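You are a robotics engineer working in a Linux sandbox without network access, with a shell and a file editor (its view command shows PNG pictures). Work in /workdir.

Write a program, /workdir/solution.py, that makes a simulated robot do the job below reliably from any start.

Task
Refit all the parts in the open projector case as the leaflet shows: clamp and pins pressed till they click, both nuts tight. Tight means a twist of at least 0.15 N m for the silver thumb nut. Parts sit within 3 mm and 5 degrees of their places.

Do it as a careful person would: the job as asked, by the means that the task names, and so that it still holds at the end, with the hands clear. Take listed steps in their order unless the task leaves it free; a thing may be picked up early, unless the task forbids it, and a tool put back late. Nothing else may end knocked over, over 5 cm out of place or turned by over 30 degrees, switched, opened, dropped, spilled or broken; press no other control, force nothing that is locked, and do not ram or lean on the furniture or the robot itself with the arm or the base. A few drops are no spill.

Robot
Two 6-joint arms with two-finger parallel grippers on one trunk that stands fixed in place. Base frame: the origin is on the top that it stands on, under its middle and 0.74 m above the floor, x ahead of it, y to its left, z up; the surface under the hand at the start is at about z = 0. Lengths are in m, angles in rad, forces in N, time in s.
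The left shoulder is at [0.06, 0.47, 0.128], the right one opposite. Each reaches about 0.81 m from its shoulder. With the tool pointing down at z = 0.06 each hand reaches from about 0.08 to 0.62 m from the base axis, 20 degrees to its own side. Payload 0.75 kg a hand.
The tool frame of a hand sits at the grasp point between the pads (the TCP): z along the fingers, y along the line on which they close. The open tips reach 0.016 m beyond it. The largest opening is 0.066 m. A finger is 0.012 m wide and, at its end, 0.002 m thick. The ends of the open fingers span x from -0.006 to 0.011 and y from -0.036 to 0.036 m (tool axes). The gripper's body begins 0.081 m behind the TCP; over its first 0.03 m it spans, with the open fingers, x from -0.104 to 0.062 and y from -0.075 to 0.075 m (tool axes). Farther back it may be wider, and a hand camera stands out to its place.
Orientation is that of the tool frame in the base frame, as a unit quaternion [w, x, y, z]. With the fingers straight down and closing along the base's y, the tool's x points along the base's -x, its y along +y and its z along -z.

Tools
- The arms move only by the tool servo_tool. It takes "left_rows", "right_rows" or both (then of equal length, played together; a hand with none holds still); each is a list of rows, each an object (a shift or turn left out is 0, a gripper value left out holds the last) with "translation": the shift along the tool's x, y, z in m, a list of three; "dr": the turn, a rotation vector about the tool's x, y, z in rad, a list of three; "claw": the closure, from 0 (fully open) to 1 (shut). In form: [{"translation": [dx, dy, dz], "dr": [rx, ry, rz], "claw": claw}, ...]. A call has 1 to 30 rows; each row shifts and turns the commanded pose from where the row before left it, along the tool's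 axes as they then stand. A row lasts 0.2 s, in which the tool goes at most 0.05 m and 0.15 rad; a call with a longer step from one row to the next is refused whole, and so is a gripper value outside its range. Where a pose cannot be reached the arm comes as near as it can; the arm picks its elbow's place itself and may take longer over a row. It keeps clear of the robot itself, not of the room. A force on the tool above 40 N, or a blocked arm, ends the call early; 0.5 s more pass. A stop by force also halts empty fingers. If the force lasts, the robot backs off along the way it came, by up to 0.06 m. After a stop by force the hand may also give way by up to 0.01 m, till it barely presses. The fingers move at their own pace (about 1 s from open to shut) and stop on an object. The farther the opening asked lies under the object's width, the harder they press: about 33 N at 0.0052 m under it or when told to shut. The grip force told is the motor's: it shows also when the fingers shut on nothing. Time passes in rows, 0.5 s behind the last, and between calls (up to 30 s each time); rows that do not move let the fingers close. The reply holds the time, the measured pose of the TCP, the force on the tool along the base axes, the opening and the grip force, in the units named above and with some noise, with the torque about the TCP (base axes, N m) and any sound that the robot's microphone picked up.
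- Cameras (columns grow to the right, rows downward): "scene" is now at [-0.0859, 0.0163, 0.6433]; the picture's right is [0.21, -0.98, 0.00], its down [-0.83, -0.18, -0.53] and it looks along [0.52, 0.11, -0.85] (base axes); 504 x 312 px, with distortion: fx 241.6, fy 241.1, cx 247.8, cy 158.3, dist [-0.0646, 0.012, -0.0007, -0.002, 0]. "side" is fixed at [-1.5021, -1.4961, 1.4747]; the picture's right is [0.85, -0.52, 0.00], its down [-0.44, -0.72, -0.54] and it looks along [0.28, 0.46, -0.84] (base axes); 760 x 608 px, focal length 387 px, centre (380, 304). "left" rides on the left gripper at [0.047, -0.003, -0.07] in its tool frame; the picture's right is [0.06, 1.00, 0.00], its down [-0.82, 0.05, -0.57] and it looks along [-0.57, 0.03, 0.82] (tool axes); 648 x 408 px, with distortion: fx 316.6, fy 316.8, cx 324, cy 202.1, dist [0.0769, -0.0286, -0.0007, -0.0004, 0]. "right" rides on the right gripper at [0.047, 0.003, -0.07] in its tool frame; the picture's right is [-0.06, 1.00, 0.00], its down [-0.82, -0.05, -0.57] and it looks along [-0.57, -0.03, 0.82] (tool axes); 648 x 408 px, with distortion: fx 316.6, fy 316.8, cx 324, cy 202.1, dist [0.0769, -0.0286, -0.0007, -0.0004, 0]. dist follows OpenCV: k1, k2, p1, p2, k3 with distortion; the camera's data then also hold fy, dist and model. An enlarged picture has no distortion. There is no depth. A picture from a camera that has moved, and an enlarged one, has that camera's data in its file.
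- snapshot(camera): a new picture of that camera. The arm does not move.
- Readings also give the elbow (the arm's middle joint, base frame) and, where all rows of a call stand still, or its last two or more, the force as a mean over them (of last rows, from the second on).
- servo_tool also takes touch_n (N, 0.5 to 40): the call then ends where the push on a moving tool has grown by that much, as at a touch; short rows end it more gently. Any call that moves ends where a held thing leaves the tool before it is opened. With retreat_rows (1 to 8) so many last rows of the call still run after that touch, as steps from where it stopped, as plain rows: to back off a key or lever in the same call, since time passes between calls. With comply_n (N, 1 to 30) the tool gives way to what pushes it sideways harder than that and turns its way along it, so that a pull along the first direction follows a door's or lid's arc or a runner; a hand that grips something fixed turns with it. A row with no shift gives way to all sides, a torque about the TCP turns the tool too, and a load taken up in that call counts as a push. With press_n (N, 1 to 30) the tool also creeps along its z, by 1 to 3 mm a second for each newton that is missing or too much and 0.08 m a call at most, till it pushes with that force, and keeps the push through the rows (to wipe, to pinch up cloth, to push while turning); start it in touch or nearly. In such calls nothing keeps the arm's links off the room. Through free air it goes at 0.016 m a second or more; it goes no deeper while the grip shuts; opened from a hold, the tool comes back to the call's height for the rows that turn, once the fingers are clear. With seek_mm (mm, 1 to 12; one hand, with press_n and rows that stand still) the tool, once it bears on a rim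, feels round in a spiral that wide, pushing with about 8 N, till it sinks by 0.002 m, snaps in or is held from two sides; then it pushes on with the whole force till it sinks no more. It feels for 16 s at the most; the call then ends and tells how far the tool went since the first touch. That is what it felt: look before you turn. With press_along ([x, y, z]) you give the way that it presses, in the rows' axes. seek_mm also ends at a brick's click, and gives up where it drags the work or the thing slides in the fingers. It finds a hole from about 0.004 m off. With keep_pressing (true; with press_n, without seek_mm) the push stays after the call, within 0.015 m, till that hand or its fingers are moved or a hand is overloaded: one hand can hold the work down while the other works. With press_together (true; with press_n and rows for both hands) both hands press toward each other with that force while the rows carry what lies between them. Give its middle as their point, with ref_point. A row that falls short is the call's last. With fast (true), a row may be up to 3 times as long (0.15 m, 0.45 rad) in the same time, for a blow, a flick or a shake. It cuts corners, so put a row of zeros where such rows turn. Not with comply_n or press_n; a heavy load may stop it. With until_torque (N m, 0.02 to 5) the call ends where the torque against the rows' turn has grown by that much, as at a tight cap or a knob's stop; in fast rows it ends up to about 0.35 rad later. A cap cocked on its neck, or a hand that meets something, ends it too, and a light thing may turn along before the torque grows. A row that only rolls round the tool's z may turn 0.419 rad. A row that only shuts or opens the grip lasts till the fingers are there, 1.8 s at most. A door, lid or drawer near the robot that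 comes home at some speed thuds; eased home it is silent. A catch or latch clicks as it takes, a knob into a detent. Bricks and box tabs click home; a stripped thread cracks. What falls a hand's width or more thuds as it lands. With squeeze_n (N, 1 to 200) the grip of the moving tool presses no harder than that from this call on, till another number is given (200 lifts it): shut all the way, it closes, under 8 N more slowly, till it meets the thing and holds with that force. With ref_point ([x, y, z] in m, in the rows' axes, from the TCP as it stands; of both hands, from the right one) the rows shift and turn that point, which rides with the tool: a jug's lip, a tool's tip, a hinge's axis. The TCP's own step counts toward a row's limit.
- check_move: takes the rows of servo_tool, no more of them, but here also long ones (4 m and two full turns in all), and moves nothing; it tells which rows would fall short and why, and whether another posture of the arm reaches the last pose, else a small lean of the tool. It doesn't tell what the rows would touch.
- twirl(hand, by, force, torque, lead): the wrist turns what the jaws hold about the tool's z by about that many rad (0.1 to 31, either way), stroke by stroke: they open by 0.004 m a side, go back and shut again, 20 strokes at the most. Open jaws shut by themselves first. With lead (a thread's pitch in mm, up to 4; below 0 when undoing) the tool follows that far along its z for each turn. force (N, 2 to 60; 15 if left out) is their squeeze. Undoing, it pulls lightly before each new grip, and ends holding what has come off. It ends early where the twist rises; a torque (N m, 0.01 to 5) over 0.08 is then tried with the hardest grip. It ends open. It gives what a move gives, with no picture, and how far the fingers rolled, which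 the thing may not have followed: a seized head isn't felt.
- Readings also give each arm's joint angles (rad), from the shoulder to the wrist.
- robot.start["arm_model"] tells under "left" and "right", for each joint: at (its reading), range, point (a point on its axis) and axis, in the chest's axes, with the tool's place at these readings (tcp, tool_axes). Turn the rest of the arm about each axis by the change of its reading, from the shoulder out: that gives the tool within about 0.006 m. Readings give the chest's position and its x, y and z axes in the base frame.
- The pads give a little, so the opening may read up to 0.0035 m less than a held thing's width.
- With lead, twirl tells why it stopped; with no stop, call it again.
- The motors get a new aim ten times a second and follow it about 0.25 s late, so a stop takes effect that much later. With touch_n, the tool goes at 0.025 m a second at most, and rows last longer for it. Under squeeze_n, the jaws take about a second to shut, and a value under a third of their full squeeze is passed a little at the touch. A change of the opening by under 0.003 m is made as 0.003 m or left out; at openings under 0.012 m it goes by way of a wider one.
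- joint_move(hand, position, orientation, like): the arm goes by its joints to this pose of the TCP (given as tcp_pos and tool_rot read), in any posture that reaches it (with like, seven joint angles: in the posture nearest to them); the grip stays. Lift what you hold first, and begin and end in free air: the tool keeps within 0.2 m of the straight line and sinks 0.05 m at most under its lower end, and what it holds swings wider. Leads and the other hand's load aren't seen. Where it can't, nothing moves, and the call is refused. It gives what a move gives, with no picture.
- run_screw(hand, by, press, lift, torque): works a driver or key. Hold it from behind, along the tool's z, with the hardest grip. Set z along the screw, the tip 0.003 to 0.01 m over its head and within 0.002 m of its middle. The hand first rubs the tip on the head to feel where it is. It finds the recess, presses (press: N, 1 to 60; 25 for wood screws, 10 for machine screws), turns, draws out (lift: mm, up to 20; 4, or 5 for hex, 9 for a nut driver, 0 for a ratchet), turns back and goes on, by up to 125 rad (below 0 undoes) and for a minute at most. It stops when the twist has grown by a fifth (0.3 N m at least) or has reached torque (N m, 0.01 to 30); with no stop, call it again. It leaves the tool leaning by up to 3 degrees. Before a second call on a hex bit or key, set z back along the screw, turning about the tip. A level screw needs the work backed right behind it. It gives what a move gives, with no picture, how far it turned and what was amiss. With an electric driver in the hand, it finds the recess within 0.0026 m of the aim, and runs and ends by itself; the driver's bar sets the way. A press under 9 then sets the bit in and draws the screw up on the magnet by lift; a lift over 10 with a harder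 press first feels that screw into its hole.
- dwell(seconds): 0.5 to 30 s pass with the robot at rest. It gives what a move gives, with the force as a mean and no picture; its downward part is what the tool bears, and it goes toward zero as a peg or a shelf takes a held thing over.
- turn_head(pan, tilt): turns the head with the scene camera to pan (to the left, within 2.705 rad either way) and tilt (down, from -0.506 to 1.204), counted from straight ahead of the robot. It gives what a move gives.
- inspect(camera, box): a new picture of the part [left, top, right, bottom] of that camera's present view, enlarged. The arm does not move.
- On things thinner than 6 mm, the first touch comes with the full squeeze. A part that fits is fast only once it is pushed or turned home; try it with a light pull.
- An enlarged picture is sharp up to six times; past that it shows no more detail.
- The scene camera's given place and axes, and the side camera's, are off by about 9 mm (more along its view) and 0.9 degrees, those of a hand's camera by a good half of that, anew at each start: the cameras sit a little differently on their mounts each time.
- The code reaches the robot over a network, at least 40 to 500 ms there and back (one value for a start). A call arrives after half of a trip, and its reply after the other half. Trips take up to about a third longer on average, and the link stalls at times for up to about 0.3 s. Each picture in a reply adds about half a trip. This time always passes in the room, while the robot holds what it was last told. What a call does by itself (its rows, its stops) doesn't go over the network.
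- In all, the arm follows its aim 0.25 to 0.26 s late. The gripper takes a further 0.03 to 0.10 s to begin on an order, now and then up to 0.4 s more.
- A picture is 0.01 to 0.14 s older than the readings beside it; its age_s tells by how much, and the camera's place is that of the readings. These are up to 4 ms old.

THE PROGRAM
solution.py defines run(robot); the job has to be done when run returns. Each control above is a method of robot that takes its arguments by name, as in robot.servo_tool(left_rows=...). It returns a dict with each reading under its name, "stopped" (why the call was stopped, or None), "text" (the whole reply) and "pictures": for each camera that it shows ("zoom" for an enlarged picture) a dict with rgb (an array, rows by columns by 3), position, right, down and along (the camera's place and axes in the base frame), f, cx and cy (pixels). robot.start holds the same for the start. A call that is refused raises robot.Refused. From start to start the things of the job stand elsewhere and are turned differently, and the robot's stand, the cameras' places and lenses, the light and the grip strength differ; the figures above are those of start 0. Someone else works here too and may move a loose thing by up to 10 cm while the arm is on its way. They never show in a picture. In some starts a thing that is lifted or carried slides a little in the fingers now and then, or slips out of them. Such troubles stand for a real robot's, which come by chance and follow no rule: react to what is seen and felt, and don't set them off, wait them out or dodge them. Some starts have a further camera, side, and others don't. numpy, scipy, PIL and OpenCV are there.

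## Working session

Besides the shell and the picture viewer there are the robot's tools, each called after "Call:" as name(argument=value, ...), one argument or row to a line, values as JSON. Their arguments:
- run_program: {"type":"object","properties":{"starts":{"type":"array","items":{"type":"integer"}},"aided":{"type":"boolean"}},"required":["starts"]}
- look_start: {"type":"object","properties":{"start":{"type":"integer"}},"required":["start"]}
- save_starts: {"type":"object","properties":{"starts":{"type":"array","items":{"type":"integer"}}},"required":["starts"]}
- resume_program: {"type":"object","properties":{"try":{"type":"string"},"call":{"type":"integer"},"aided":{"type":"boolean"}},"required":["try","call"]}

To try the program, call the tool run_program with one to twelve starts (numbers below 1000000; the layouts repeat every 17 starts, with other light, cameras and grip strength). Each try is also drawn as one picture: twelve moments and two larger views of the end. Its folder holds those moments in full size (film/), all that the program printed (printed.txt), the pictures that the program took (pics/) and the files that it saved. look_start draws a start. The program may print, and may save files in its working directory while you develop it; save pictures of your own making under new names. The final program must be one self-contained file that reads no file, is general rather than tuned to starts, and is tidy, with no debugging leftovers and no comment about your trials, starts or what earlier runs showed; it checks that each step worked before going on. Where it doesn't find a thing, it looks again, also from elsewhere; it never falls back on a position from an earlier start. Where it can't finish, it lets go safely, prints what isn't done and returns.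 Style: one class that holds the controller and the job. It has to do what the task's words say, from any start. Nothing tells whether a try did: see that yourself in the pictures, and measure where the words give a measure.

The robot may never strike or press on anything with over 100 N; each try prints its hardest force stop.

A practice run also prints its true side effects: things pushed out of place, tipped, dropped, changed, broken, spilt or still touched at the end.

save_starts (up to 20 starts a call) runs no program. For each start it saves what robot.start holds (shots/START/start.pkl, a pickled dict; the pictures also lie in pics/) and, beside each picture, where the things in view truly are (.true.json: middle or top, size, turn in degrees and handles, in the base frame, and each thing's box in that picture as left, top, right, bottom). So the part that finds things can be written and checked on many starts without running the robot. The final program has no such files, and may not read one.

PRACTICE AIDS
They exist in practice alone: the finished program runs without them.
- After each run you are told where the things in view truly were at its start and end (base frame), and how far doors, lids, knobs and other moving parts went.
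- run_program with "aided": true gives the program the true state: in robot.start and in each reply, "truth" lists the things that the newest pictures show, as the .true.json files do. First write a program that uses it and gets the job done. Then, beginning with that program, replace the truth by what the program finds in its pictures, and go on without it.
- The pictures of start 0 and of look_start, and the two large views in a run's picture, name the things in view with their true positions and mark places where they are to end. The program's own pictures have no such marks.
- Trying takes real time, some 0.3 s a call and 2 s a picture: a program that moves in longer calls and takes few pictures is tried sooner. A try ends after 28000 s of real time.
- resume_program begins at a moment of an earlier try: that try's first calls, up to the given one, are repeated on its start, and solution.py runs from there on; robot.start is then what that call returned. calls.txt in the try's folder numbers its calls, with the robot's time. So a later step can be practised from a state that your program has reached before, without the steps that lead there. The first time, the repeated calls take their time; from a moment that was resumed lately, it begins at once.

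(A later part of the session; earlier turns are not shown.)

```bash
cd /workdir/dev; cat job1.py job2.py
```

```text
from detect import *
from kin import *


# ---------------------------------------------------------------- the controller and the job

DOWN = np.diag([-1.0, 1, -1, 1])
OPEN, HOVER = 66.0, 55.0
FRICTION = np.radians([0.19, 0.76, 0.36, 0.17, 0.1, 0.1])
SAG = np.radians([0, 0.65, 0.3, 0, 0, 0])
STIFFNESS = np.array([43, 265, 227, 10.4, 37, 10.4])
NO_POINTS = np.zeros((0, 3))


class Trouble(Exception):
    """A step did not work. The job looks again and goes on from what it then finds."""


def camera_of(picture):
    u, _, v = np.linalg.svd(np.array([picture['right'], picture['down'], picture['along']]).T)
    return pose(u @ v, np.array(picture['position']) * 1000)


def tool_of(reading, hand):
    rotation = Rotation.from_quat(np.roll(reading[f'{hand}_tool_rot'], -1)).as_matrix()
    return pose(rotation, np.array(reading[f'{hand}_tcp_pos']) * 1000)


def thing_of(shape, T=None, spacing=5.0):
    model = build(shape)
    return Thing(model=model, cloud=cloud_of(model, spacing), solid=solid_of(shape), T=T)


def levelled(T, height):
    return shift(*T[:2, 3], height) @ turn('z', np.degrees(np.arctan2(T[1, 0], T[0, 0])))


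def within(points, corners, margin):
    """The points that lie near the upright box around some corners."""
    low, high = corners.min(0) - margin, corners.max(0) + margin
    for axis in (2, 1, 0):
        points = points[(points[:, axis] > low[axis]) & (points[:, axis] < high[axis])]
    return points


def paced(length, pace):
    """How far along a way each row ends: starting gently, at most `pace` a row, and ending more gently still."""
    ends, step = [length], min(2.0, pace / 3)
    while ends[-1] - step > 0.3 * step:
        ends.append(ends[-1] - step)
        step = min(pace, step + max(1.5, 0.45 * step), 6 + 0.5 * ends[-1])
    return np.array(ends[::-1])


class Refitter:
    """Refits the projector's parts. Lengths are in mm, and all poses in the base frame unless said otherwise."""

    def __init__(self, robot):
        self.robot, self.random = robot, np.random.default_rng(1)
        self.parts = catalogue()
        self.case, self.leaflet = thing_of(case_shape()), thing_of(leaflet_shape(), spacing=12)
        self.rack, self.mat = thing_of(rack_shape()), thing_of(mat_shape())
        self.finger, self.palm = thing_of(finger_shape(), spacing=3), thing_of(palm_shape(), spacing=10)
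        self.palm.box = np.array(list(itertools.product((-104, 64), (-75, 75), (-225, 17))))
        self.other_finger = build(mirrored(finger_shape(), 'y')[len(finger_shape()):])
        self.arms = [self.new_arm(hand) for hand in ('left', 'right')]
        self.fixtures = [thing_of(pole_shape(), np.eye(4), 12)] + [arm.foot for arm in self.arms]
        self.trunk = thing_of(rod(50, 0, 165, DARK, sides=12), spacing=10).cloud
        self.walls, self.strange, self.phantoms, self.heard = [], NO_POINTS, [], ''
        self.scene, self.overview, self.casts = None, None, dict.fromkeys(('scene', 'left', 'right'), 1.0)
        self.note(robot.start)

    def new_arm(self, hand):
        start = self.robot.start
        arm = Thing(**vars(arm_of(start['arm_model'][hand], np.array(start['chest position']))))
        arm.hand, arm.command = hand, tool_of(start, hand)
        arm.mount = inverse(arm.command) @ camera_of(start['pictures'][hand])
        arm.errors, arm.covariance, arm.sightings = np.zeros(len(ERRORS)), np.diag(ERRORS ** 2), []
        arm.limbs = [thing_of(shape, spacing=14) for shape in link_shapes(arm)]
        arm.foot = thing_of(foot_shape(), shift(*arm.shoulder[:2], 0), 8)
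        arm.sag, arm.friction, arm.sense = SAG.copy(), FRICTION.copy(), np.zeros(6)
        arm.part, arm.hold, arm.reversals = None, None, np.zeros(6)
        return arm

    def other(self, arm):
        return self.arms[arm is self.arms[0]]

    def call(self, control, **arguments):
        reply = getattr(self.robot, control)(**arguments)
        self.heard += str(reply.get('heard', ''))
        if 'time_s' in reply:
            self.note(reply)
        return reply

    def note(self, reading):
        for arm in self.arms:
            arm.angles = [float(value) for value in reading[f'{arm.hand}_joint angles']]
            angles = np.array(arm.angles)[arm.used]
            finer = joints_for(arm, tool_of(reading, arm.hand), angles)
            arm.q = angles if finer is None or np.abs(finer - angles).max() > 0.02 else finer
            arm.gap = reading[f'{arm.hand}_finger_gap'] * 1000
            if arm.part:
                arm.part.T = tool_at(arm, arm.q) @ arm.hold

    # ------------------------------------------------------------ looking

    def snap(self, camera, T, points=None):
        """A picture from a camera that stands at T, enlarged around the points if there are any."""
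        lens = self.robot.start['pictures'][camera]
        size = np.array(lens['rgb'].shape[1::-1])
        low, high = np.zeros(2), size
        if points is not None:
            p = apply(inverse(T), points)
            p = np.clip(p[:, :2] / np.maximum(p[:, 2:], 1), -1.4, 1.4)
            squared = (p ** 2).sum(1, keepdims=True)
            k1, k2 = lens.get('dist', (0, 0))[:2]
            uv = p * (1 + k1 * squared + k2 * squared ** 2) * lens['f'] + (lens['cx'], lens['cy'])
            share = np.clip(((np.ptp(uv, axis=0) + 16) / size).max(), 1 / 6 if camera == 'scene' else 0.4, 1)
            low = np.clip((uv.min(0) + uv.max(0) - size * share) / 2, 0, size * (1 - share))
            high = low + size * share
        picture = self.call('inspect', camera=camera, box=[int(v) for v in (*low, *high)])['pictures']['zoom']
        centre = (picture['cx'] - 0.5, picture['cy'] - 0.5)
        view = make_view(picture['rgb'], picture['f'], centre, T, self.casts[camera])
        self.casts[camera] = view.cast
        return view

    def hand_view(self, arm, points=None):
        view = self.snap(arm.hand, tool_at(arm, arm.q) @ mount_of(arm), points)
        view.arm = arm
        return view

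    def scene_view(self, points):
        return self.snap('scene', self.scene, points)

    def whole_view(self):
        """A sharp picture of all that the scene camera sees."""
        height, width = self.robot.start['pictures']['scene']['rgb'].shape[:2]
        boxes = [(0, 0, width, height)] + [(i * width // 4, j * height // 4, (i + 1) * width // 4, (j + 1) * height // 4)
                                           for j in range(4) for i in range(4)]
        whole, *tiles = [self.call('inspect', camera='scene', box=list(b))['pictures']['zoom'] for b in boxes]
        view = make_view(*mosaic(whole, tiles), camera_of(whole) if self.scene is None else self.scene)
        self.casts['scene'] = view.cast
        return view

    def fingers(self, T, gap):
        return [(self.finger.model, T @ shift(0, gap / 2, 0)), (self.other_finger, T @ shift(0, -gap / 2, 0))]

    def limbs(self, arm, q):
        """An arm's limbs and palm with their poses."""
        frames = [nudge(arm.errors[12:18]) @ T for T in links(arm, true_joints(arm, q))]
        return list(zip(arm.limbs, frames)) + [(self.palm, frames[5])]

    def drawing(self, view, without=()):
        """All known things that may hide something in a view."""
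        things = [self.case, self.leaflet, *self.fixtures]
        shown = [(thing.model, thing.T) for thing in things if thing.T is not None and thing not in without]
        shown += [(part.kind.model, part.T) for part in self.parts if part.T is not None and part not in without]
        for arm in self.arms:
            shown += self.fingers(tool_at(arm, arm.q), arm.gap)
            if view.arm is not arm:
                shown += [(limb.model, T) for limb, T in self.limbs(arm, arm.q)]
        return render(view, shown)

    def wanted(self, view, under):
        """Where a view shows something on the table that is not known yet."""
        mats = [(mat.model, mat.T) for mat in (self.rack, self.mat) if mat.T is not None]
        return unexplained(view, render(view, mats, under)) & self.on_table(ground_of(view), -25)

    def on_table(self, points, margin=0):
        inside = (points[..., 0] > -60) & (np.linalg.norm(points, axis=-1) < 1000) & (points[..., 1] > -620)
        for normal, offset in self.walls:
            inside &= points @ normal < offset - margin
        return inside

    def support(self, point):
        """The height of the flat surface under a point."""
        for thing in (self.case, self.mat, self.rack):
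            if thing.T is not None and (np.abs(apply(inverse(thing.T), point)) < thing.model.corners.max(0))[:2].all():
                return FLOOR
        return 0.0

    # ------------------------------------------------------------ taking stock

    def survey(self):
        """Finds the case, the walls, the parts and whatever else stands in the way."""
        for pan, tilt in ((0.2, 0.95), (0.45, 0.9), (-0.1, 0.9)):
            self.call('turn_head', pan=pan, tilt=tilt)
            view = self.whole_view()
            if self.take_stock(view):
                return
        raise Trouble('the case is not to be seen')

    def take_stock(self, view):
        under = self.drawing(view)
        found = find_board(view, self.case.model, FLOOR, self.wanted(view, under), under, doubt=16)
        if not found or found[0].quality < 0.4:
            return False
        seen = judge(view, self.case.model, found[0].T, spread((10, 10, 15), 1.5), under, (12, 8, 5, 3)).T
        self.case.T = levelled(seen, FLOOR)
        self.scene = view.T = self.case.T @ inverse(seen) @ view.T
        self.overview, self.walls = view, walls_in(view)
        under = self.drawing(view)
        found = find_board(view, self.leaflet.model, 0, unexplained(view, under), under, facing=50)
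        self.leaflet.T = next((f.T for f in sorted(found, key=lambda f: -f.quality * f.share) if f.quality > 0.3), None)
        self.find_parts(view, [part for part in self.parts if part.kind.entry > 20], 0)
        self.find_mats(view)
        for part in self.parts:
            part.T = None
        for effort in (0, 1):
            self.find_parts(view, self.parts, effort)
        self.mark_strange(view)
        return True

    def find_mats(self, view):
        """Finds the rack by the plates that stand in it, and the flat mat."""
        under, guesses = self.drawing(view), []
        for part in [part for part in self.parts if part.T is not None][:3]:
            guesses += [levelled(part.T, FLOOR) @ turn('z', yaw) @ shift(x, y, 0)
                        for yaw in (0, 180) for x in (-66, -22, 22, 66) for y in (44.5, -41.3)]
        guesses.sort(key=lambda T: -colour_match(view, self.rack.model, T, under)[0])
        found = best_fits(view, self.rack.model, [(0, T) for T in guesses], under, 4, (4, 4, 2), (0.5, 0.5, 3))
        if found and found[0].quality > 0.2:
            self.rack.T = levelled(found[0].T, FLOOR)
        found = find_board(view, self.mat.model, FLOOR, self.wanted(view, under), under)
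        if found and found[0].quality > 0.3:
            self.mat.T = levelled(fit([view], self.mat.model, found[0].T, spread((5, 5, 0.3), (0.1, 0.1, 1)), (5, 3),
                                      [under], levelled(found[0].T, FLOOR)).T, FLOOR)

    def find_parts(self, view, parts, effort):
        """Looks in a view for those of the parts whose place is not known: with effort 0 as they usually lie,
        with 1 also leaning, with 2 also fallen over, with 3 in any posture."""
        parts = [part for part in parts if part.T is None]
        if not parts:
            return
        under = self.drawing(view)
        wanted, offers = self.wanted(view, under) & (ground_of(view)[..., 1] > -470), []
        for kind in dict.fromkeys(part.kind for part in parts):
            rests = kind.rests if effort == 2 else kind.rests[:1]
            if effort and not kind.round:
                rests = rests + [leaning(kind.model, rest, axis, degrees) for rest in rests[:2] for axis in 'xy'
                                 for degrees in (-14, 14)]
            if effort == 3:
                rests = [leaning(kind.model, pose(R), 'x', 0) for R in Rotation.random(80, self.random).as_matrix()]
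            tries = search(view, kind.model, turned_rests(kind.model, rests, kind.symmetries),
                           spots_of(view, wanted, kind.cue, 24), 24, kind.grain)
            tries = [(score, self.raised(view, kind, T)) for score, T in tries]
            offers += [(kind, found) for found in best_fits(view, kind.model, tries, under, 12, 5, 7)
                       if found.quality > 0.25]
        offers.sort(key=lambda offer: -offer[1].quality * offer[1].count ** 0.3)
        for kind, found in offers:
            part = next((part for part in parts if part.kind is kind and part.T is None), None)
            if part and self.possible(kind, found.T):
                found = judge(view, kind.model, found.T, spread(2, 3), under, (4, 3))
                shown = silhouette(view, kind.model, found.T)
                if found.quality > (0.36 if effort else 0.48) and found.share > 0.3 \
                        and wanted[shown].sum() > 0.25 * found.share * shown.sum():
                    found = self.rested(view, kind, found, under)
                    part.T, part.quality = found.T, found.quality
                    under, wanted = render(view, [(kind.model, part.T)], under), wanted & ~shown

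    def raised(self, view, kind, T):
        """A pose on the table, moved toward the camera till it rests on what lies there."""
        middle = apply(T, kind.model.middle)
        return shift(*(view.T[:3, 3] - middle) * self.support(middle) / (view.T[2, 3] - middle[2])) @ T

    def possible(self, kind, T):
        """Whether a part may lie so: not within another thing, nor where it was twice looked for in vain."""
        middle = apply(T, kind.model.middle)
        if sum(other is kind and np.linalg.norm(middle - place) < 10 for other, place in self.phantoms) > 1:
            return False
        cloud = apply(T, kind.cloud)
        return self.on_table(middle) and middle[1] > -480 and -16 < cloud[:, 2].min() < 75 and all(
            distance(part.kind.solid, apply(inverse(part.T), cloud), 1) > -4
            and distance(kind.solid, apply(inverse(T) @ part.T, part.kind.cloud), 1) > -4
            for part in self.parts if part.T is not None)

    def rested(self, view, kind, found, under):
        """A fit, made again with the part flat on its support if the view allows that."""
        middle = apply(found.T, kind.model.middle)
        for rest in kind.rests:
            ups = [S[:3, :3] @ rest[2, :3] for S in kind.symmetries]
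            up = found.T[:3, :3] @ max(ups, key=lambda u: found.T[2, :3] @ u)
            if up[2] > 0.975:
                sideways = up @ found.T[:3, 2] if kind.round else 0
                up = up if not kind.round or abs(sideways) > 0.9 else \
                    unit(Z + (sideways - found.T[2, 2]) * found.T[:3, 2])
                T = shift(*middle) @ pose(rotation_of(np.cross(up, Z))) @ shift(*-middle) @ found.T
< truncated lines 288-348 >
...b.solid, F) for limb, F in limbs[1:3]]
        if load and arm.part:
            bodies.append((arm.part.kind.model, arm.part.kind.solid, T @ arm.hold))
        for model, solid, F in bodies:
            if most > 0:
                corners = apply(F, model.corners)
                near = within(points, corners, most)
                if model is arm.limbs[1].model:
                    near = near[near[:, 2] > 85]
                most = distance(solid, apply(inverse(F), near), min(most, self.open_room(corners)))
        return most

    def reach(self, arm, T, near=None, margin=0.1):
        """Joint readings for a tool pose that the arm can take with ease, or None."""
        q = readings_for(arm, T, near)
        if q is None or (q < arm.limits[:, 0] + margin).any() or (q > arm.limits[:, 1] - margin).any():
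            return None
        return q if 0.3 + 2 * margin < q[2] < 2.85 - 2 * margin and q[4] > 0.15 + 2 * margin else None

    def way(self, arm, goal):
        """Joint readings along a free way to the goal."""
        points = self.obstacles(arm=self.other(arm))

        def room(q):
            return self.room(arm, q, arm.gap, points, 18, load=True)

        def free(a, b):
            length = np.linalg.norm((b - a) * (480, 480, 380, 200, 240, 130))
            ends, count = (0.7 * room(a) - 1, 0.7 * room(b) - 1), int(length / 22) + 2
            shares = sorted(np.arange(1, count) / count, key=lambda s: abs(s - 0.5))
            return all(room(a + (b - a) * s) >= min(16, ends[0] + 0.08 * s * length, ends[1] + 0.08 * (1 - s) * length)
                       for s in shares)

        def higher(q, lift):
            T = tool_at(arm, q)
            inward = unit((arm.shoulder - T[:3, 3]) * (1, 1, 0))
            options = [self.reach(arm, shift(*(Z + pull * inward) * lift) @ T, q, 0.03) for pull in (0, 0.5, 1.2)]
            return max([option for option in options if option is not None] + [q], key=room)

        if free(arm.q, goal):
            return [goal]
        ends = [(higher(arm.q, lift), higher(goal, lift)) for lift in (30, 60, 100, 160)]
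        for attempt in range(200):
            stops = list(ends[attempt % 4])
            if attempt > 3:
                middle = stops[0] + (stops[1] - stops[0]) * self.random.uniform(0.1, 0.9)
                middle = self.reach(arm, tool_at(arm, middle + self.random.normal(0, (0.3, 0.3, 0.3, 0.2, 0.3, 0.8))))
                if middle is None or room(middle) < 16:
                    continue
                stops.insert(1, middle)
            if all(free(a, b) for a, b in zip([arm.q] + stops, stops + [goal])):
                return stops + [goal]
        raise Trouble(f'the {arm.hand} arm finds no free way')

    # ------------------------------------------------------------ moving

    def run_through(self, arm, path, free=True, **options):
        """Plays one row for each of the joint readings in a path. The command leads each joint by its friction
        and its sag; both are learnt from the moves that end in free air."""
        commands, start, turning, before = [arm.command], arm.q, arm.q, arm.sense
        for q in path:
            moving = np.abs(q - turning) > np.where((q - turning) * arm.sense > 0, 0, 0.0014)
            arm.sense, turning = np.where(moving, np.sign(q - turning), arm.sense), np.where(moving, q, turning)
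            aim = np.clip(turning - arm.sag + arm.friction * arm.sense, *arm.limits.T)
            commands.append(links(arm, aim)[5])
        rows = []
        for a, b in zip(commands, commands[1:]):
            step = step_of(inverse(a) @ b)
            count = int(max(np.linalg.norm(step[:3]) / 49, np.linalg.norm(step[3:]) / 0.147)) + 1
            part_turn = rotation_of(step[3:] / count)
            rows += [{'translation': (np.linalg.matrix_power(part_turn.T, k) @ step[:3] / count / 1000).tolist(),
                      'dr': (step[3:] / count).tolist()} for k in range(count)]
        arm.command = commands[-1]
        for first in range(0, len(rows), 30):
            reply = self.servo(arm, rows[first:first + 30], **options)
        if free:
            small, reversed_ = np.abs(turning - start).max() < 0.15, before * arm.sense < 0
            if small:
                arm.reversals = np.minimum(arm.reversals + reversed_, 12)
                overshoot = (arm.q - turning) * arm.sense * reversed_
                arm.friction = np.clip(arm.friction - overshoot / (arm.reversals + 4), 0.3 * FRICTION, 2.2 * FRICTION)
            arm.sag = arm.sag + (arm.q - aim + arm.friction * arm.sense - arm.sag) * (0.7 if small else 1)
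            arm.sag = np.clip(arm.sag, SAG - 0.07, SAG + 0.07)
        return reply

    def relax(self, arm):
        """Takes the lead off an arm's command, so that the joints do not creep on while it stands."""
        arm.sense = np.zeros(6)
        self.run_through(arm, [arm.q], free=False)

    def servo(self, arm, rows, **options):
        reply = self.call('servo_tool', **{f'{arm.hand}_rows': rows}, **options)
        if reply['stopped']:
            self.lose_track(arm)
            if not ('until_torque' in options and ('torque' in reply['stopped'] or 'twist' in reply['stopped'])):
                raise Trouble(f'the {arm.hand} arm was stopped: {reply["stopped"]}')
        return reply

    def roll(self, arm, by, pace, **options):
        """Turns the last joint alone, to the right as seen along the fingers."""
        count = int(abs(by) / pace) + 1
        for first in range(0, count, 30):
            rows = [{'dr': [0.0, 0.0, float(by / count)]}] * min(30, count - first)
            arm.command = arm.command @ turn('z', np.degrees(by / count * len(rows)))
            reply = self.servo(arm, rows, **options)
            if reply['stopped']:
                break
        return reply

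    def bear_down(self, arm, T, force, point):
        """Presses straight down with a point of the tool, which stays over its place at T. Each joint's command
        leads by what its share of the load needs, so that no force goes sideways."""
        q = self.reach(arm, shift(0, 0, -self.miss(arm, T, point)[2]) @ T, arm.q, 0)
        if q is None:
            raise Trouble(f'the {arm.hand} arm cannot press here')
        push = -force * T[2, :3]
        torques = jacobian(arm, q).T @ np.r_[push, np.cross(point, push)] / 1000
        return self.run_through(arm, [q + torques / STIFFNESS], free=False)

    def lose_track(self, arm):
        """After a call that has set the arm's command by itself."""
        arm.command, arm.sag, arm.sense = links(arm, arm.q)[5], np.zeros(6), np.zeros(6)

    def regain_track(self, arm):
        """Sets the arm's command outright, for rows only add to it, and one that falls short leaves it unknown."""
        T = links(arm, arm.q - SAG)[5]
        try:
            self.call('joint_move', hand=arm.hand, position=(T[:3, 3] / 1000).tolist(), like=arm.angles,
                      orientation=np.roll(Rotation.from_matrix(T[:3, :3]).as_quat(), 1).tolist())
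            arm.command, arm.sag, arm.sense = T, SAG.copy(), np.zeros(6)
        except self.robot.Refused:
            pass

    def travel(self, arm, goal):
        """Takes an arm through free air to joint readings."""
        if goal is None:
            raise Trouble(f'the {arm.hand} arm cannot reach there')
        self.regain_track(arm)
        stops = [arm.q] + self.way(arm, goal)
        dense = np.concatenate([np.linspace(a, b, 24, endpoint=False) for a, b in zip(stops, stops[1:])] + [[goal]])
        poses = [links(arm, q)[5] for q in dense]
        lengths = [max(np.linalg.norm(a[:3, 3] - b[:3, 3]), 5.4 * angle(a, b)) + 1e-6 for a, b in zip(poses, poses[1:])]
        along = np.r_[0, np.cumsum(lengths)]
        self.run_through(arm, np.array([np.interp(paced(along[-1], 42), along, joint) for joint in dense.T]).T)
        if np.abs(arm.q - goal).max() > 0.14:
            raise Trouble(f'the {arm.hand} arm has fallen short')

    def slide(self, arm, T, pace=7.0, free=True, early=0.6, **options):
        """Takes the tool to T in a straight line; what it has to do sideways is done in the early share of it."""
        start = tool_at(arm, arm.q)
        way, twist = T[:3, 3] - start[:3, 3], vector_of(start[:3, :3].T @ T[:3, :3])
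        length, q, path = max(np.linalg.norm(way), 200 * np.linalg.norm(twist), 0.1), arm.q, []
        main = max((Z, T[:3, 2]), key=lambda axis: abs(way @ axis))
        for share in paced(length, pace) / length:
            soon = min(1.0, share / early)
            place = start[:3, 3] + way * soon + main * (way @ main) * (share - soon)
            q = self.reach(arm, pose(start[:3, :3] @ rotation_of(twist * soon), place), q, 0.0)
            if q is None:
                raise Trouble(f'the {arm.hand} arm cannot go on in a line')
            path.append(q)
        return self.run_through(arm, path, free, **options)

    def miss(self, arm, T, point=TIP):
        """How far a point of the tool is from where it would be with the tool at T."""
        return apply(T, point) - apply(tool_at(arm, arm.q), point)

    def settle(self, arm, T, tolerance, point=TIP, pace=7.0):
        """Takes the tool to T through free air, till a point of it is that near sideways."""
        self.slide(arm, T, pace)
        for _ in range(4):
            miss = self.miss(arm, T, point)
            if np.hypot(*miss[:2]) < tolerance and abs(miss[2]) < 4:
                return
            self.slide(arm, shift(0, 0, -miss[2] if abs(miss[2]) < 4 else 0) @ T, pace)

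    def open_to(self, arm, gap):
        if abs(gap - arm.gap) > 1.5:
            self.servo(arm, [{'claw': float(np.clip(1 - gap / OPEN, 0, 1))}])

    def parking(self, arm):
        return self.reach(arm, shift(300, np.sign(arm.shoulder[1]) * 435, 300) @ DOWN)

    def park(self, arm):
        if np.abs(arm.q - self.parking(arm)).max() > 0.15:
            self.travel(arm, self.parking(arm))

    # ------------------------------------------------------------ getting to know the arms

    def calibrate_arm(self, arm):
        """Learns where a hand's camera sits, from its fingers, and the arm's errors, from views of the case."""
        self.park(self.other(arm))
        points, views = self.obstacles(arm=self.other(arm)), []
        for _ in range(2500):
            q = self.viewpoint(arm, apply(self.case.T, (*self.random.uniform(-90, 90, 2), 0)), (170, 480), 50)
            if q is not None and len(views) < 60 and self.in_sight(arm, q, apply(self.case.T, self.case.cloud[::40])) > 0.55 \
                    and self.room(arm, q, OPEN, points, 55) >= 55:
                views.append(q)
        mounted = False
        while views and not (mounted and len(arm.sightings) >= 11):
            weight = np.linalg.inv(spread(0.6, 0.15))
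            gains = [np.linalg.slogdet(np.eye(6) + weight @ H @ arm.covariance @ H.T)[1] - 0.25 * np.abs(q - arm.q).sum()
                     for q in views for H in [camera_slopes(arm, q)[1]]]
            self.travel(arm, views.pop(int(np.argmax(gains))))
            mounted = mounted or self.sight_fingers(arm)
            self.sight_case(self.hand_view(arm))
        if not mounted or len(arm.sightings) < 6:
            raise Trouble(f'the {arm.hand} camera does not make out the case')
        arm.foot.T = nudge(arm.errors[12:18]) @ shift(*arm.shoulder[:2], 0)

    def viewpoint(self, arm, target, distances, slant):
        """Joint readings from which the hand's camera looks at a point, chosen at random; None if out of reach."""
        lean = self.random.uniform(-slant, slant, 2) * (0.7, 1)
        R = turn('z', self.random.uniform(0, 360)) @ DOWN @ turn('y', lean[1] + 12) @ turn('x', lean[0])
        camera = R @ mount_of(arm)
        eye = target - self.random.uniform(*distances) * camera[:3, :3] @ unit((0, -0.2, 1))
        return self.reach(arm, shift(*(eye - camera[:3, 3])) @ R)

    def in_sight(self, arm, q, points):
        """The share of points that lie in the view of the hand's camera."""
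        p = apply(inverse(tool_at(arm, q) @ mount_of(arm)), points)
        return np.mean((np.abs(p[:, 0]) < 0.95 * p[:, 2]) & (np.abs(p[:, 1] + 0.1 * p[:, 2]) < 0.5 * p[:, 2]))

    def sight_fingers(self, arm):
        """Learns where a hand's camera sits from two views of its fingers. Tells whether they were made out."""
        views, models = [], []
        for gap in (36, 60):
            self.open_to(arm, gap)
            views.append(self.snap(arm.hand, arm.mount))
            models.append(build(mirrored(moved(finger_shape(-30)[:3], shift(0, arm.gap / 2, 0)), 'y'), 0.4))
        self.open_to(arm, OPEN)
        steps = np.array(list(itertools.product(*[np.arange(-14, 14.1, 1.4)] * 2, range(-27, 28, 3))))
        starts = [arm.mount @ shift(*-step) @ inverse(arm.mount) for step in search_eye(views, models, steps)[:8]]
        fits = max(([fit([view], model, T, spread(10, 0.7), (10, 6, 4, 3), expected=np.eye(4), rough=0.1)
                     for view, model in zip(views, models)] for T in starts), key=lambda pair: sum(f.score for f in pair))
        if min(found.score for found in fits) < 0.42:
            return False
        for found in fits:
            A = adjoint(inverse(arm.mount) @ found.T)
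            arm.sightings.append((None, inverse(found.T) @ arm.mount,
                                  A @ found.covariance @ A.T + spread((0.2, 0.2, 0.7), 0.3)))
        calibrate(arm)
        return True

    def sight_case(self, view):
        """Fits the case in a hand's view and learns from it. Gives the case's pose as that arm has it, or None."""
        arm, model, T = view.arm, self.case.model, self.case.T
        under, H = self.drawing(view, [self.case]), camera_slopes(arm, arm.q)[1]
        A = adjoint(inverse(T) @ view.T)
        covariance = A @ (H @ arm.covariance @ H.T + spread(0.8, 0.3)) @ A.T
        line = outline(view, model, T, under, gap=20)
        if len(line.uv) < 20:
            return None
        J = slopes(view, T, line.points, line.across)
        doubt, tries = np.sqrt(np.mean(((J @ covariance) * J).sum(1))), [T]
        if doubt > 5:
            rests = [shift(0, 0, z) @ T @ turn('z', a) for z in (-16, 0, 16) for a in range(-8, 9, 2)]
            middle = pixels(view, apply(T, [model.middle]))
            tries += [guess for _, guess in search(view, model, rests, middle, min(3 * doubt, 90))[:3]]
        found = max((fit([view], model, guess, covariance, (16, 10, 6, 4) if doubt > 5 else (10, 5, 4), [under], T, 5)
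                     for guess in tries), key=lambda f: f.score)
        if found.score < 0.42:
            return None
        A, seen = adjoint(inverse(view.T) @ found.T), inverse(found.T) @ view.T
        arm.sightings.append((arm.q, T @ seen, A @ found.covariance @ A.T + spread(0.35, 0.12)))
        calibrate(arm)
        view.T = tool_at(arm, arm.q) @ mount_of(arm)
        return view.T @ inverse(seen)
```

```bash
cd /workdir/dev; sed -n 280,310p job1.py; sed -n 1,45p job2.py; cat job3.py
```

```text
        for rest in kind.rests:
            ups = [S[:3, :3] @ rest[2, :3] for S in kind.symmetries]
            up = found.T[:3, :3] @ max(ups, key=lambda u: found.T[2, :3] @ u)
            if up[2] > 0.975:
                sideways = up @ found.T[:3, 2] if kind.round else 0
                up = up if not kind.round or abs(sideways) > 0.9 else \
                    unit(Z + (sideways - found.T[2, 2]) * found.T[:3, 2])
                T = shift(*middle) @ pose(rotation_of(np.cross(up, Z))) @ shift(*-middle) @ found.T
                drop = apply(T, kind.model.corners)[:, 2].min() - self.support(middle)
                T = shift(*(middle - view.T[:3, 3]) * drop / (view.T[2, 3] - middle[2])) @ T
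                flat = judge(view, kind.model, T, upright_spread(T, (2, 2, 0.3), (0.4, 0.4, 3), kind.model.middle),
                             under, (4, 3))
                if abs(drop) < 0.03 * np.linalg.norm(middle - view.T[:3, 3]) and flat.quality > 0.93 * found.quality:
                    return flat
        return found

    def mark_strange(self, view):
        """Takes all that is not known on the table to be as high as the view allows."""
        wanted = cv2.morphologyEx(self.wanted(view, self.drawing(view)).astype(np.uint8), cv2.MORPH_OPEN, np.ones((5, 5)))
        ground = ground_of(view)
        points, columns = [NO_POINTS], thinned(ground[(wanted > 0) & self.on_table(ground, 25)], 8)
        columns = columns[np.array([not self.support(point) for point in columns], bool)]
        for height in range(0, 130, 8):
            u, v = np.clip(pixels(view, columns + (0, 0, height)) / 4, 0, np.array(wanted.shape[::-1]) - 1).astype(int).T
            columns = columns[wanted[v, u] > 0]
            points.append(columns + (0, 0, height))
        self.strange = np.concatenate(points)

    # ------------------------------------------------------------ keeping clear

    def obstacles(self, without=(), arm=None):
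        """Points on all things that lie or stand about, and on an arm if one is given. They are set a little
        low, so that the fingertips may come close to what a part lies on."""
        things = [self.case, self.leaflet, self.rack, self.mat, *self.fixtures]
        clouds = [apply(thing.T, thing.cloud) for thing in things if thing.T is not None] + [self.strange, self.trunk]
        held = [each.part for each in self.arms]
        clouds += [apply(part.T, part.kind.cloud) for part in self.parts
                   if part.T is not None and part not in without and (part not in held or arm and part is arm.part)]
        if arm:
            clouds += [apply(T, limb.cloud) for limb, T in self.limbs(arm, arm.q)[:3]]
            clouds.append(apply(tool_at(arm, arm.q), self.hand_cloud(arm.gap)))
        points = np.concatenate(clouds) - (0, 0, 2)
        return points[points[:, 2] > 0].astype(np.float32)

    def hand_cloud(self, gap):
        finger = self.finger.cloud + (0, gap / 2, 0)
        return np.r_[finger, finger * (1, -1, 1), self.palm.cloud]

    def hand_room(self, T, gap, points, most):
        """How far a hand at T stays from points; its body is given more room than its fingers."""
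        local = apply(inverse(T), within(points, apply(T, self.palm.box), most + 6))
        most = distance(self.palm.solid, local, most + 6) - 6
        local[:, 1] = np.abs(local[:, 1]) - gap / 2
        return distance(self.finger.solid, local, most) if most > 0 else most

    def open_room(self, corners):
        """How far points stay from the table and the walls."""
        return min([corners[:, 2].min() + 2] + [offset - 5 - (corners @ normal).max() for normal, offset in self.walls])

    def room(self, arm, q, gap, points, most, load=False):
        """How far an arm with these joint readings, and its load if asked for, stays from everything."""
        limbs = self.limbs(arm, q)
        T, finger = limbs[3][1], self.finger.model.corners + (0, gap / 2, 0)
        most = min(most, self.open_room(apply(T, np.r_[finger, finger * (1, -1, 1), self.palm.model.corners])))
        if most > 0:
            most = self.hand_room(T, gap, points, most)
        if most > 0:
            most = self.hand_room(T, gap, np.concatenate([apply(F, limb.cloud) for limb, F in limbs[:2]]), most)
        bodies = [(limb.model, limb.solid, F) for limb, F in limbs[1:3]]
        if load and arm.part:
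            bodies.append((arm.part.kind.model, arm.part.kind.solid, T @ arm.hold))
        for model, solid, F in bodies:

    # ------------------------------------------------------------ planning

    def grasps(self, kind, steps):
        """The ways to hold a kind of part, each with the tool's pose in the part's frame. The hand comes from so many
        directions around each grip's line."""
        if steps not in kind.grasps:
            grasps, turns = kind.grasps.setdefault(steps, []), np.array(kind.symmetries)
            for (middle, axis, width, past, cost), k, side in itertools.product(kind.grips, range(steps), (1, -1)):
                along = rotation_of(axis * k * 2 * np.pi / steps) @ (Y if axis is Z else -Z)
                R = np.c_[np.cross(side * axis, along), side * axis, along]
                T = pose(R, middle + past * along - R @ (TIP * (0, 1, 1) if kind.fixing == 'thread' else TIP))
                if any(np.abs(turns @ T - other.T).max((1, 2)).min() < 0.1 for other in grasps):
                    continue
                if all(self.hand_room(T @ shift(0, 0, -back), width + 2.5, kind.cloud, 1) > 0.3 for back in (0, 9, 20)):
                    grasps.append(Thing(T=T, middle=np.array(middle, float), axis=axis, width=width, cost=cost))
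        return kind.grasps[steps]

    def stance(self, arm, grasp, poses, points, taking, lift=HOVER):
        """The best way for an arm to take a part from, or leave it in, one of several poses; None if there is none."""
        options = []
        for P in poses:
            T = P @ grasp.T
            q = self.reach(arm, T) if T[2, 2] < -0.52 and abs(T[2, 1]) < 0.5 else None
            if q is not None:
                cost = 7 * (1 + T[2, 2]) + 5 * T[2, 1] ** 2 + 4 * max(0, 0.9 - q[2]) + 0.04 * q[5] ** 2
                options.append((cost, P, T, q))
        best = None
        for cost, P, T, q in sorted(options, key=lambda option: option[0]):
            if best and cost + 1 > best.cost:
                break
            backs = [T @ shift(0, 0, -back) for back in (14, 32, HOVER)] if taking else []
            ups = [shift(0, 0, up) @ T for up in (10, 24, 42, lift)]
            joints = [self.reach(arm, each, q, 0.06) for each in backs + ups]
            if any(each is None for each in joints):
                continue
            for slack in (15, 8) if taking else (7,):
                gap, room = float(np.clip(grasp.width + slack, 13, OPEN)), 12
                for each in [q] + joints:
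                    room = self.room(arm, each, gap, points, room) if room > 1.5 else room
                total = cost + grasp.cost + 12 / max(room, 0.1) + 1.5 * (taking and slack < 15)
                if not taking:
                    total += 2 * (1 - min(1, 3 * self.in_sight(arm, joints[1], apply(self.case.T, self.case.cloud[::40]))))
                if room > 1.5 and (best is None or total < best.cost):
                    best = Record(cost=total, arm=arm, grasp=grasp, P=P, T=T, gap=gap, lift=lift)
        return best

    def seat(self, arm, grasp, part, points):
        """The best stance for putting a part in its place."""
        if part.kind.fixing == 'thread' and abs(grasp.T[2, 2]) < 0.985:
            return None
        place = self.case.T @ part.place
        cloud = apply(place, part.kind.cloud)
        lift = max(within(points, np.r_[cloud, cloud + 70 * Z], 12)[:, 2].max() + 12 - cloud[:, 2].min(), 42)
        return self.stance(arm, grasp, [place @ S for S in part.kind.symmetries], points, False, lift)

    def free_spots(self, part, points):
        """A few places to put a part down: where both arms get at it, and near to where it is."""
        grid = np.array(list(itertools.product(range(100, 600, 15), range(-330, 560, 15), [0])), float)
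        room = cKDTree(thinned(points[points[:, 2] < 90], 4)[:, :2]).query(grid[:, :2])[0]
        room -= np.linalg.norm(np.ptp(apply(part.kind.rests[0], part.kind.model.corners), axis=0)[:2]) / 2
        cramp = 250 / np.clip(room, 0.1, 45) + 1e4 * ((room < 3) | ~self.on_table(grid, 90))
        far = np.max([np.linalg.norm(grid[:, :2] - arm.shoulder[:2], axis=1) for arm in self.arms], axis=0)
        spots = []
        for cost in [np.maximum(far, 520) / 3] * 4 + [np.linalg.norm(grid - part.T[:3, 3], axis=1) / 6]:
            taken = sum(1e4 * (np.linalg.norm(grid - spot, axis=1) < 45) for spot in spots)
            if (cramp + taken).min() < 1e4:
                spots.append(grid[(cost + cramp + taken).argmin()])
        return spots

    def laying(self, arm, grasp, kind, spot, points):
        """The best stance for putting a part down at a spot."""
        rest = shift(*-apply(kind.rests[0], kind.model.middle) * (1, 1, 0)) @ kind.rests[0]
        S = min(kind.symmetries, key=lambda S: (rest @ S @ grasp.T)[2, 2])
        return self.stance(arm, grasp, [shift(*spot) @ turn('z', a) @ rest @ S for a in range(0, 360, 30)], points, False)

    def shedding(self, arm, points):
        """A stance for putting the held part down just as it hangs; None if there is none."""
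        lowest = apply(DOWN, np.r_[apply(arm.hold, arm.part.kind.model.corners), [TIP]])[:, 2].min()
        poses = [shift(*spot - lowest * Z) @ turn('z', a) @ DOWN @ arm.hold
                 for spot in self.free_spots(arm.part, points) for a in range(0, 360, 45)]
        step = self.stance(arm, self.held(arm), poses, points, False)
        if step:
            step.action = self.put_down
        return step

    def meeting(self, giver, grasp, other, kind, points):
        """The best way for the other arm to take a part over, with the grasp `other`; None if there is none."""
        taker, gaps = self.other(giver), [float(np.clip(g.width + 11, 13, OPEN)) for g in (grasp, other)]
        options = sorted(kind.symmetries, key=lambda S: abs(grasp.T[:3, 2] @ S[:3, :3] @ other.T[:3, 2] + 0.2))
        for S in options[:12]:
            tools, room = (grasp.T, S @ other.T), 7
            if tools[0][:3, 2] @ tools[1][:3, 2] > 0.1:
                continue
            for k, back in itertools.product((1, 0), (0, 12, 30)):
                still = apply(tools[1 - k], self.hand_cloud((other, grasp)[k].width))
                room = self.hand_room(tools[k] @ shift(0, 0, -back), gaps[k], still, room) if room > 2 else room
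            if room <= 2:
                continue
            left, right = (T[:3, 2] for T in tools[::1 if giver is self.arms[0] else -1])
            across = unit(right - left)
            up = -unit(left + right) if left @ right > -0.99 else tools[0][:3, 0]
            facing = pose(np.array([np.cross(across, up), across, up])) @ shift(*-(tools[0] + tools[1])[:3, 3] / 2)
            for cost, place in self.meeting_places():
                P = place @ facing
                joints = [self.reach(arm, P @ T @ shift(0, 0, -back), margin=0.13)
                          for arm, T in zip((giver, taker), tools) for back in (0, HOVER)]
                if all(q is not None for q in joints) and all(self.room(arm, q, OPEN, points, 22) >= 22 for arm, q in
                                                              zip((giver, giver, taker, taker), joints)):
                    return Record(cost=cost + other.cost + 14 / room, arm=taker, grasp=other, P=P @ S, gap=gaps[1],
                                  T=P @ tools[1], giving=P @ tools[0], release=gaps[0])
        return None

    def meeting_places(self):
        """Where two hands may meet, the best first: low, and not over the case."""
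        places = []
        for x, y, z, pitch in itertools.product((200, 280, 360), (0, -70, 70), (95, 150), (0, 30, -30, 60, -60)):
            outside = (np.abs(apply(inverse(self.case.T), (x, y, 0)))[:2] - (160, 118)).max()
            cost = z / 80 + abs(y) / 150 + abs(pitch) / 40 + max(0, 45 - outside) / 25
            places.append((cost, shift(x, y, z) @ turn('y', pitch)))
        return sorted(places, key=lambda place: place[0])

    def dragging(self, part, points):
        """The best way to draw a part to more open or nearer ground, with the fingertips on its top."""
        cloud, middle, tree = apply(part.T, part.kind.cloud), apply(part.T, part.kind.model.middle), cKDTree(points)

        def room(move):
            return tree.query(cloud + move, distance_upper_bound=30)[0].min()

        def drawback(move):
            far = min(np.linalg.norm((middle + move - arm.shoulder)[:2]) for arm in self.arms)
            return max(far - 560, 0) / 8 + 150 / np.clip(room(move), 1, 30)

        moves = [length * turn('z', a)[:3, 0] for a in range(0, 360, 20) for length in (40, 70, 100)]
        moves = [move for move in moves if self.on_table(middle + move, 60) and drawback(move) < drawback(0) - 2
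                 and all(room(move * share / 12) >= min(4, 0.8 * room(0)) for share in range(1, 12))]
        for move, tilt, arm in itertools.product(sorted(moves, key=drawback)[:12], (0, 25, 40, 45, 49, 52, 55), self.arms):
            facing = turn('z', np.degrees(np.arctan2(*(middle - arm.shoulder)[1::-1])))
            tip, rise = np.r_[middle[:2], cloud[:, 2].max() + 6], min(tilt, -0.13 * move @ facing[:3, 0])
            stroke = [shift(*move * share) @ facing @ turn('y', rise * share - tilt) @ DOWN @ shift(*-TIP)
                      for share in np.linspace(0, 1, 21)]
            while self.hand_room(shift(*tip) @ stroke[0], 0, cloud, 1) > 0 and tip[2] > 2:
                tip[2] -= 1
            joints = [self.reach(arm, shift(*tip + up * Z) @ T, margin=0.06) for T in stroke[::10] for up in (0, 35)]
            if all(q is not None and self.room(arm, q, 0, points, 3) >= 3 for q in joints):
                stroke = [shift(*tip) @ T for T in stroke]
                return Record(action=self.drag, arm=arm, T=stroke[0], stroke=stroke)
        return None

    def plan(self, part):
        """The next step with a part; None if there is none."""
        points = self.obstacles([part])
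        holder = next((arm for arm in self.arms if arm.part is part), None)
        if holder:
            step = self.seat(holder, self.held(holder), part, points)
            if step:
                step.action = self.fit_in
                return step
        step = self.route(part, holder, self.grasps(part.kind, 16), points)
        step = step or self.route(part, holder, self.grasps(part.kind, 32), points)
        return step or (self.shedding(holder, points) if holder else self.dragging(part, points))

    def held(self, arm):
        """The grasp with which an arm holds its part."""
        return Thing(T=inverse(arm.hold), width=arm.width, cost=0)

    def route(self, part, holder, grasps, points):
        """The first of the cheapest steps that bring a part into a grasp in which it can be fitted, or None."""
        kind, states = part.kind, list(itertools.product(self.arms, grasps))
        seats = {state: self.seat(*state, part, points) for state in states}
        if not any(seats.values()):
            return None
        least = min(seat.cost for seat in seats.values() if seat)
        spots, queue, order, closed = self.free_spots(part, points), [], itertools.count(), set()

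        def offer(cost, state, first, action=None, check=None):
            rest = seats[state].cost if seats.get(state) else least + 3 + 9 * (len(state) == 2)
            heapq.heappush(queue, (cost + rest + 2 * bool(check), next(order), cost, state, first, action, check))

        lying_at = {('start',): part.T}
        offer(0, (holder, self.held(holder)) if holder else ('start',), None)
        while queue:
            _, _, cost, state, first, action, check = heapq.heappop(queue)
            if state in closed:
                continue
            if check:
                step = check()
                if step:
                    step.action = action
                    lying_at.setdefault(state, step.P)
                    offer(cost + step.cost, state, first or step)
                continue
            closed.add(state)
            if seats.get(state):
                return first
            if len(state) == 1:
                poses = [lying_at[state] @ S for S in kind.symmetries]
                for each in states:
                    offer(cost, each, first, self.pick_up, partial(self.stance, *each, poses, points, True))
                continue
            for k, spot in enumerate(spots):
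                offer(cost + 5 + k, (k,), first, self.put_down, partial(self.laying, *state, kind, spot, points))
            for grasp in grasps:
                offer(cost + 12, (self.other(state[0]), grasp), first, self.hand_over,
                      partial(self.meeting, *state, grasp, kind, points))
        return None
```

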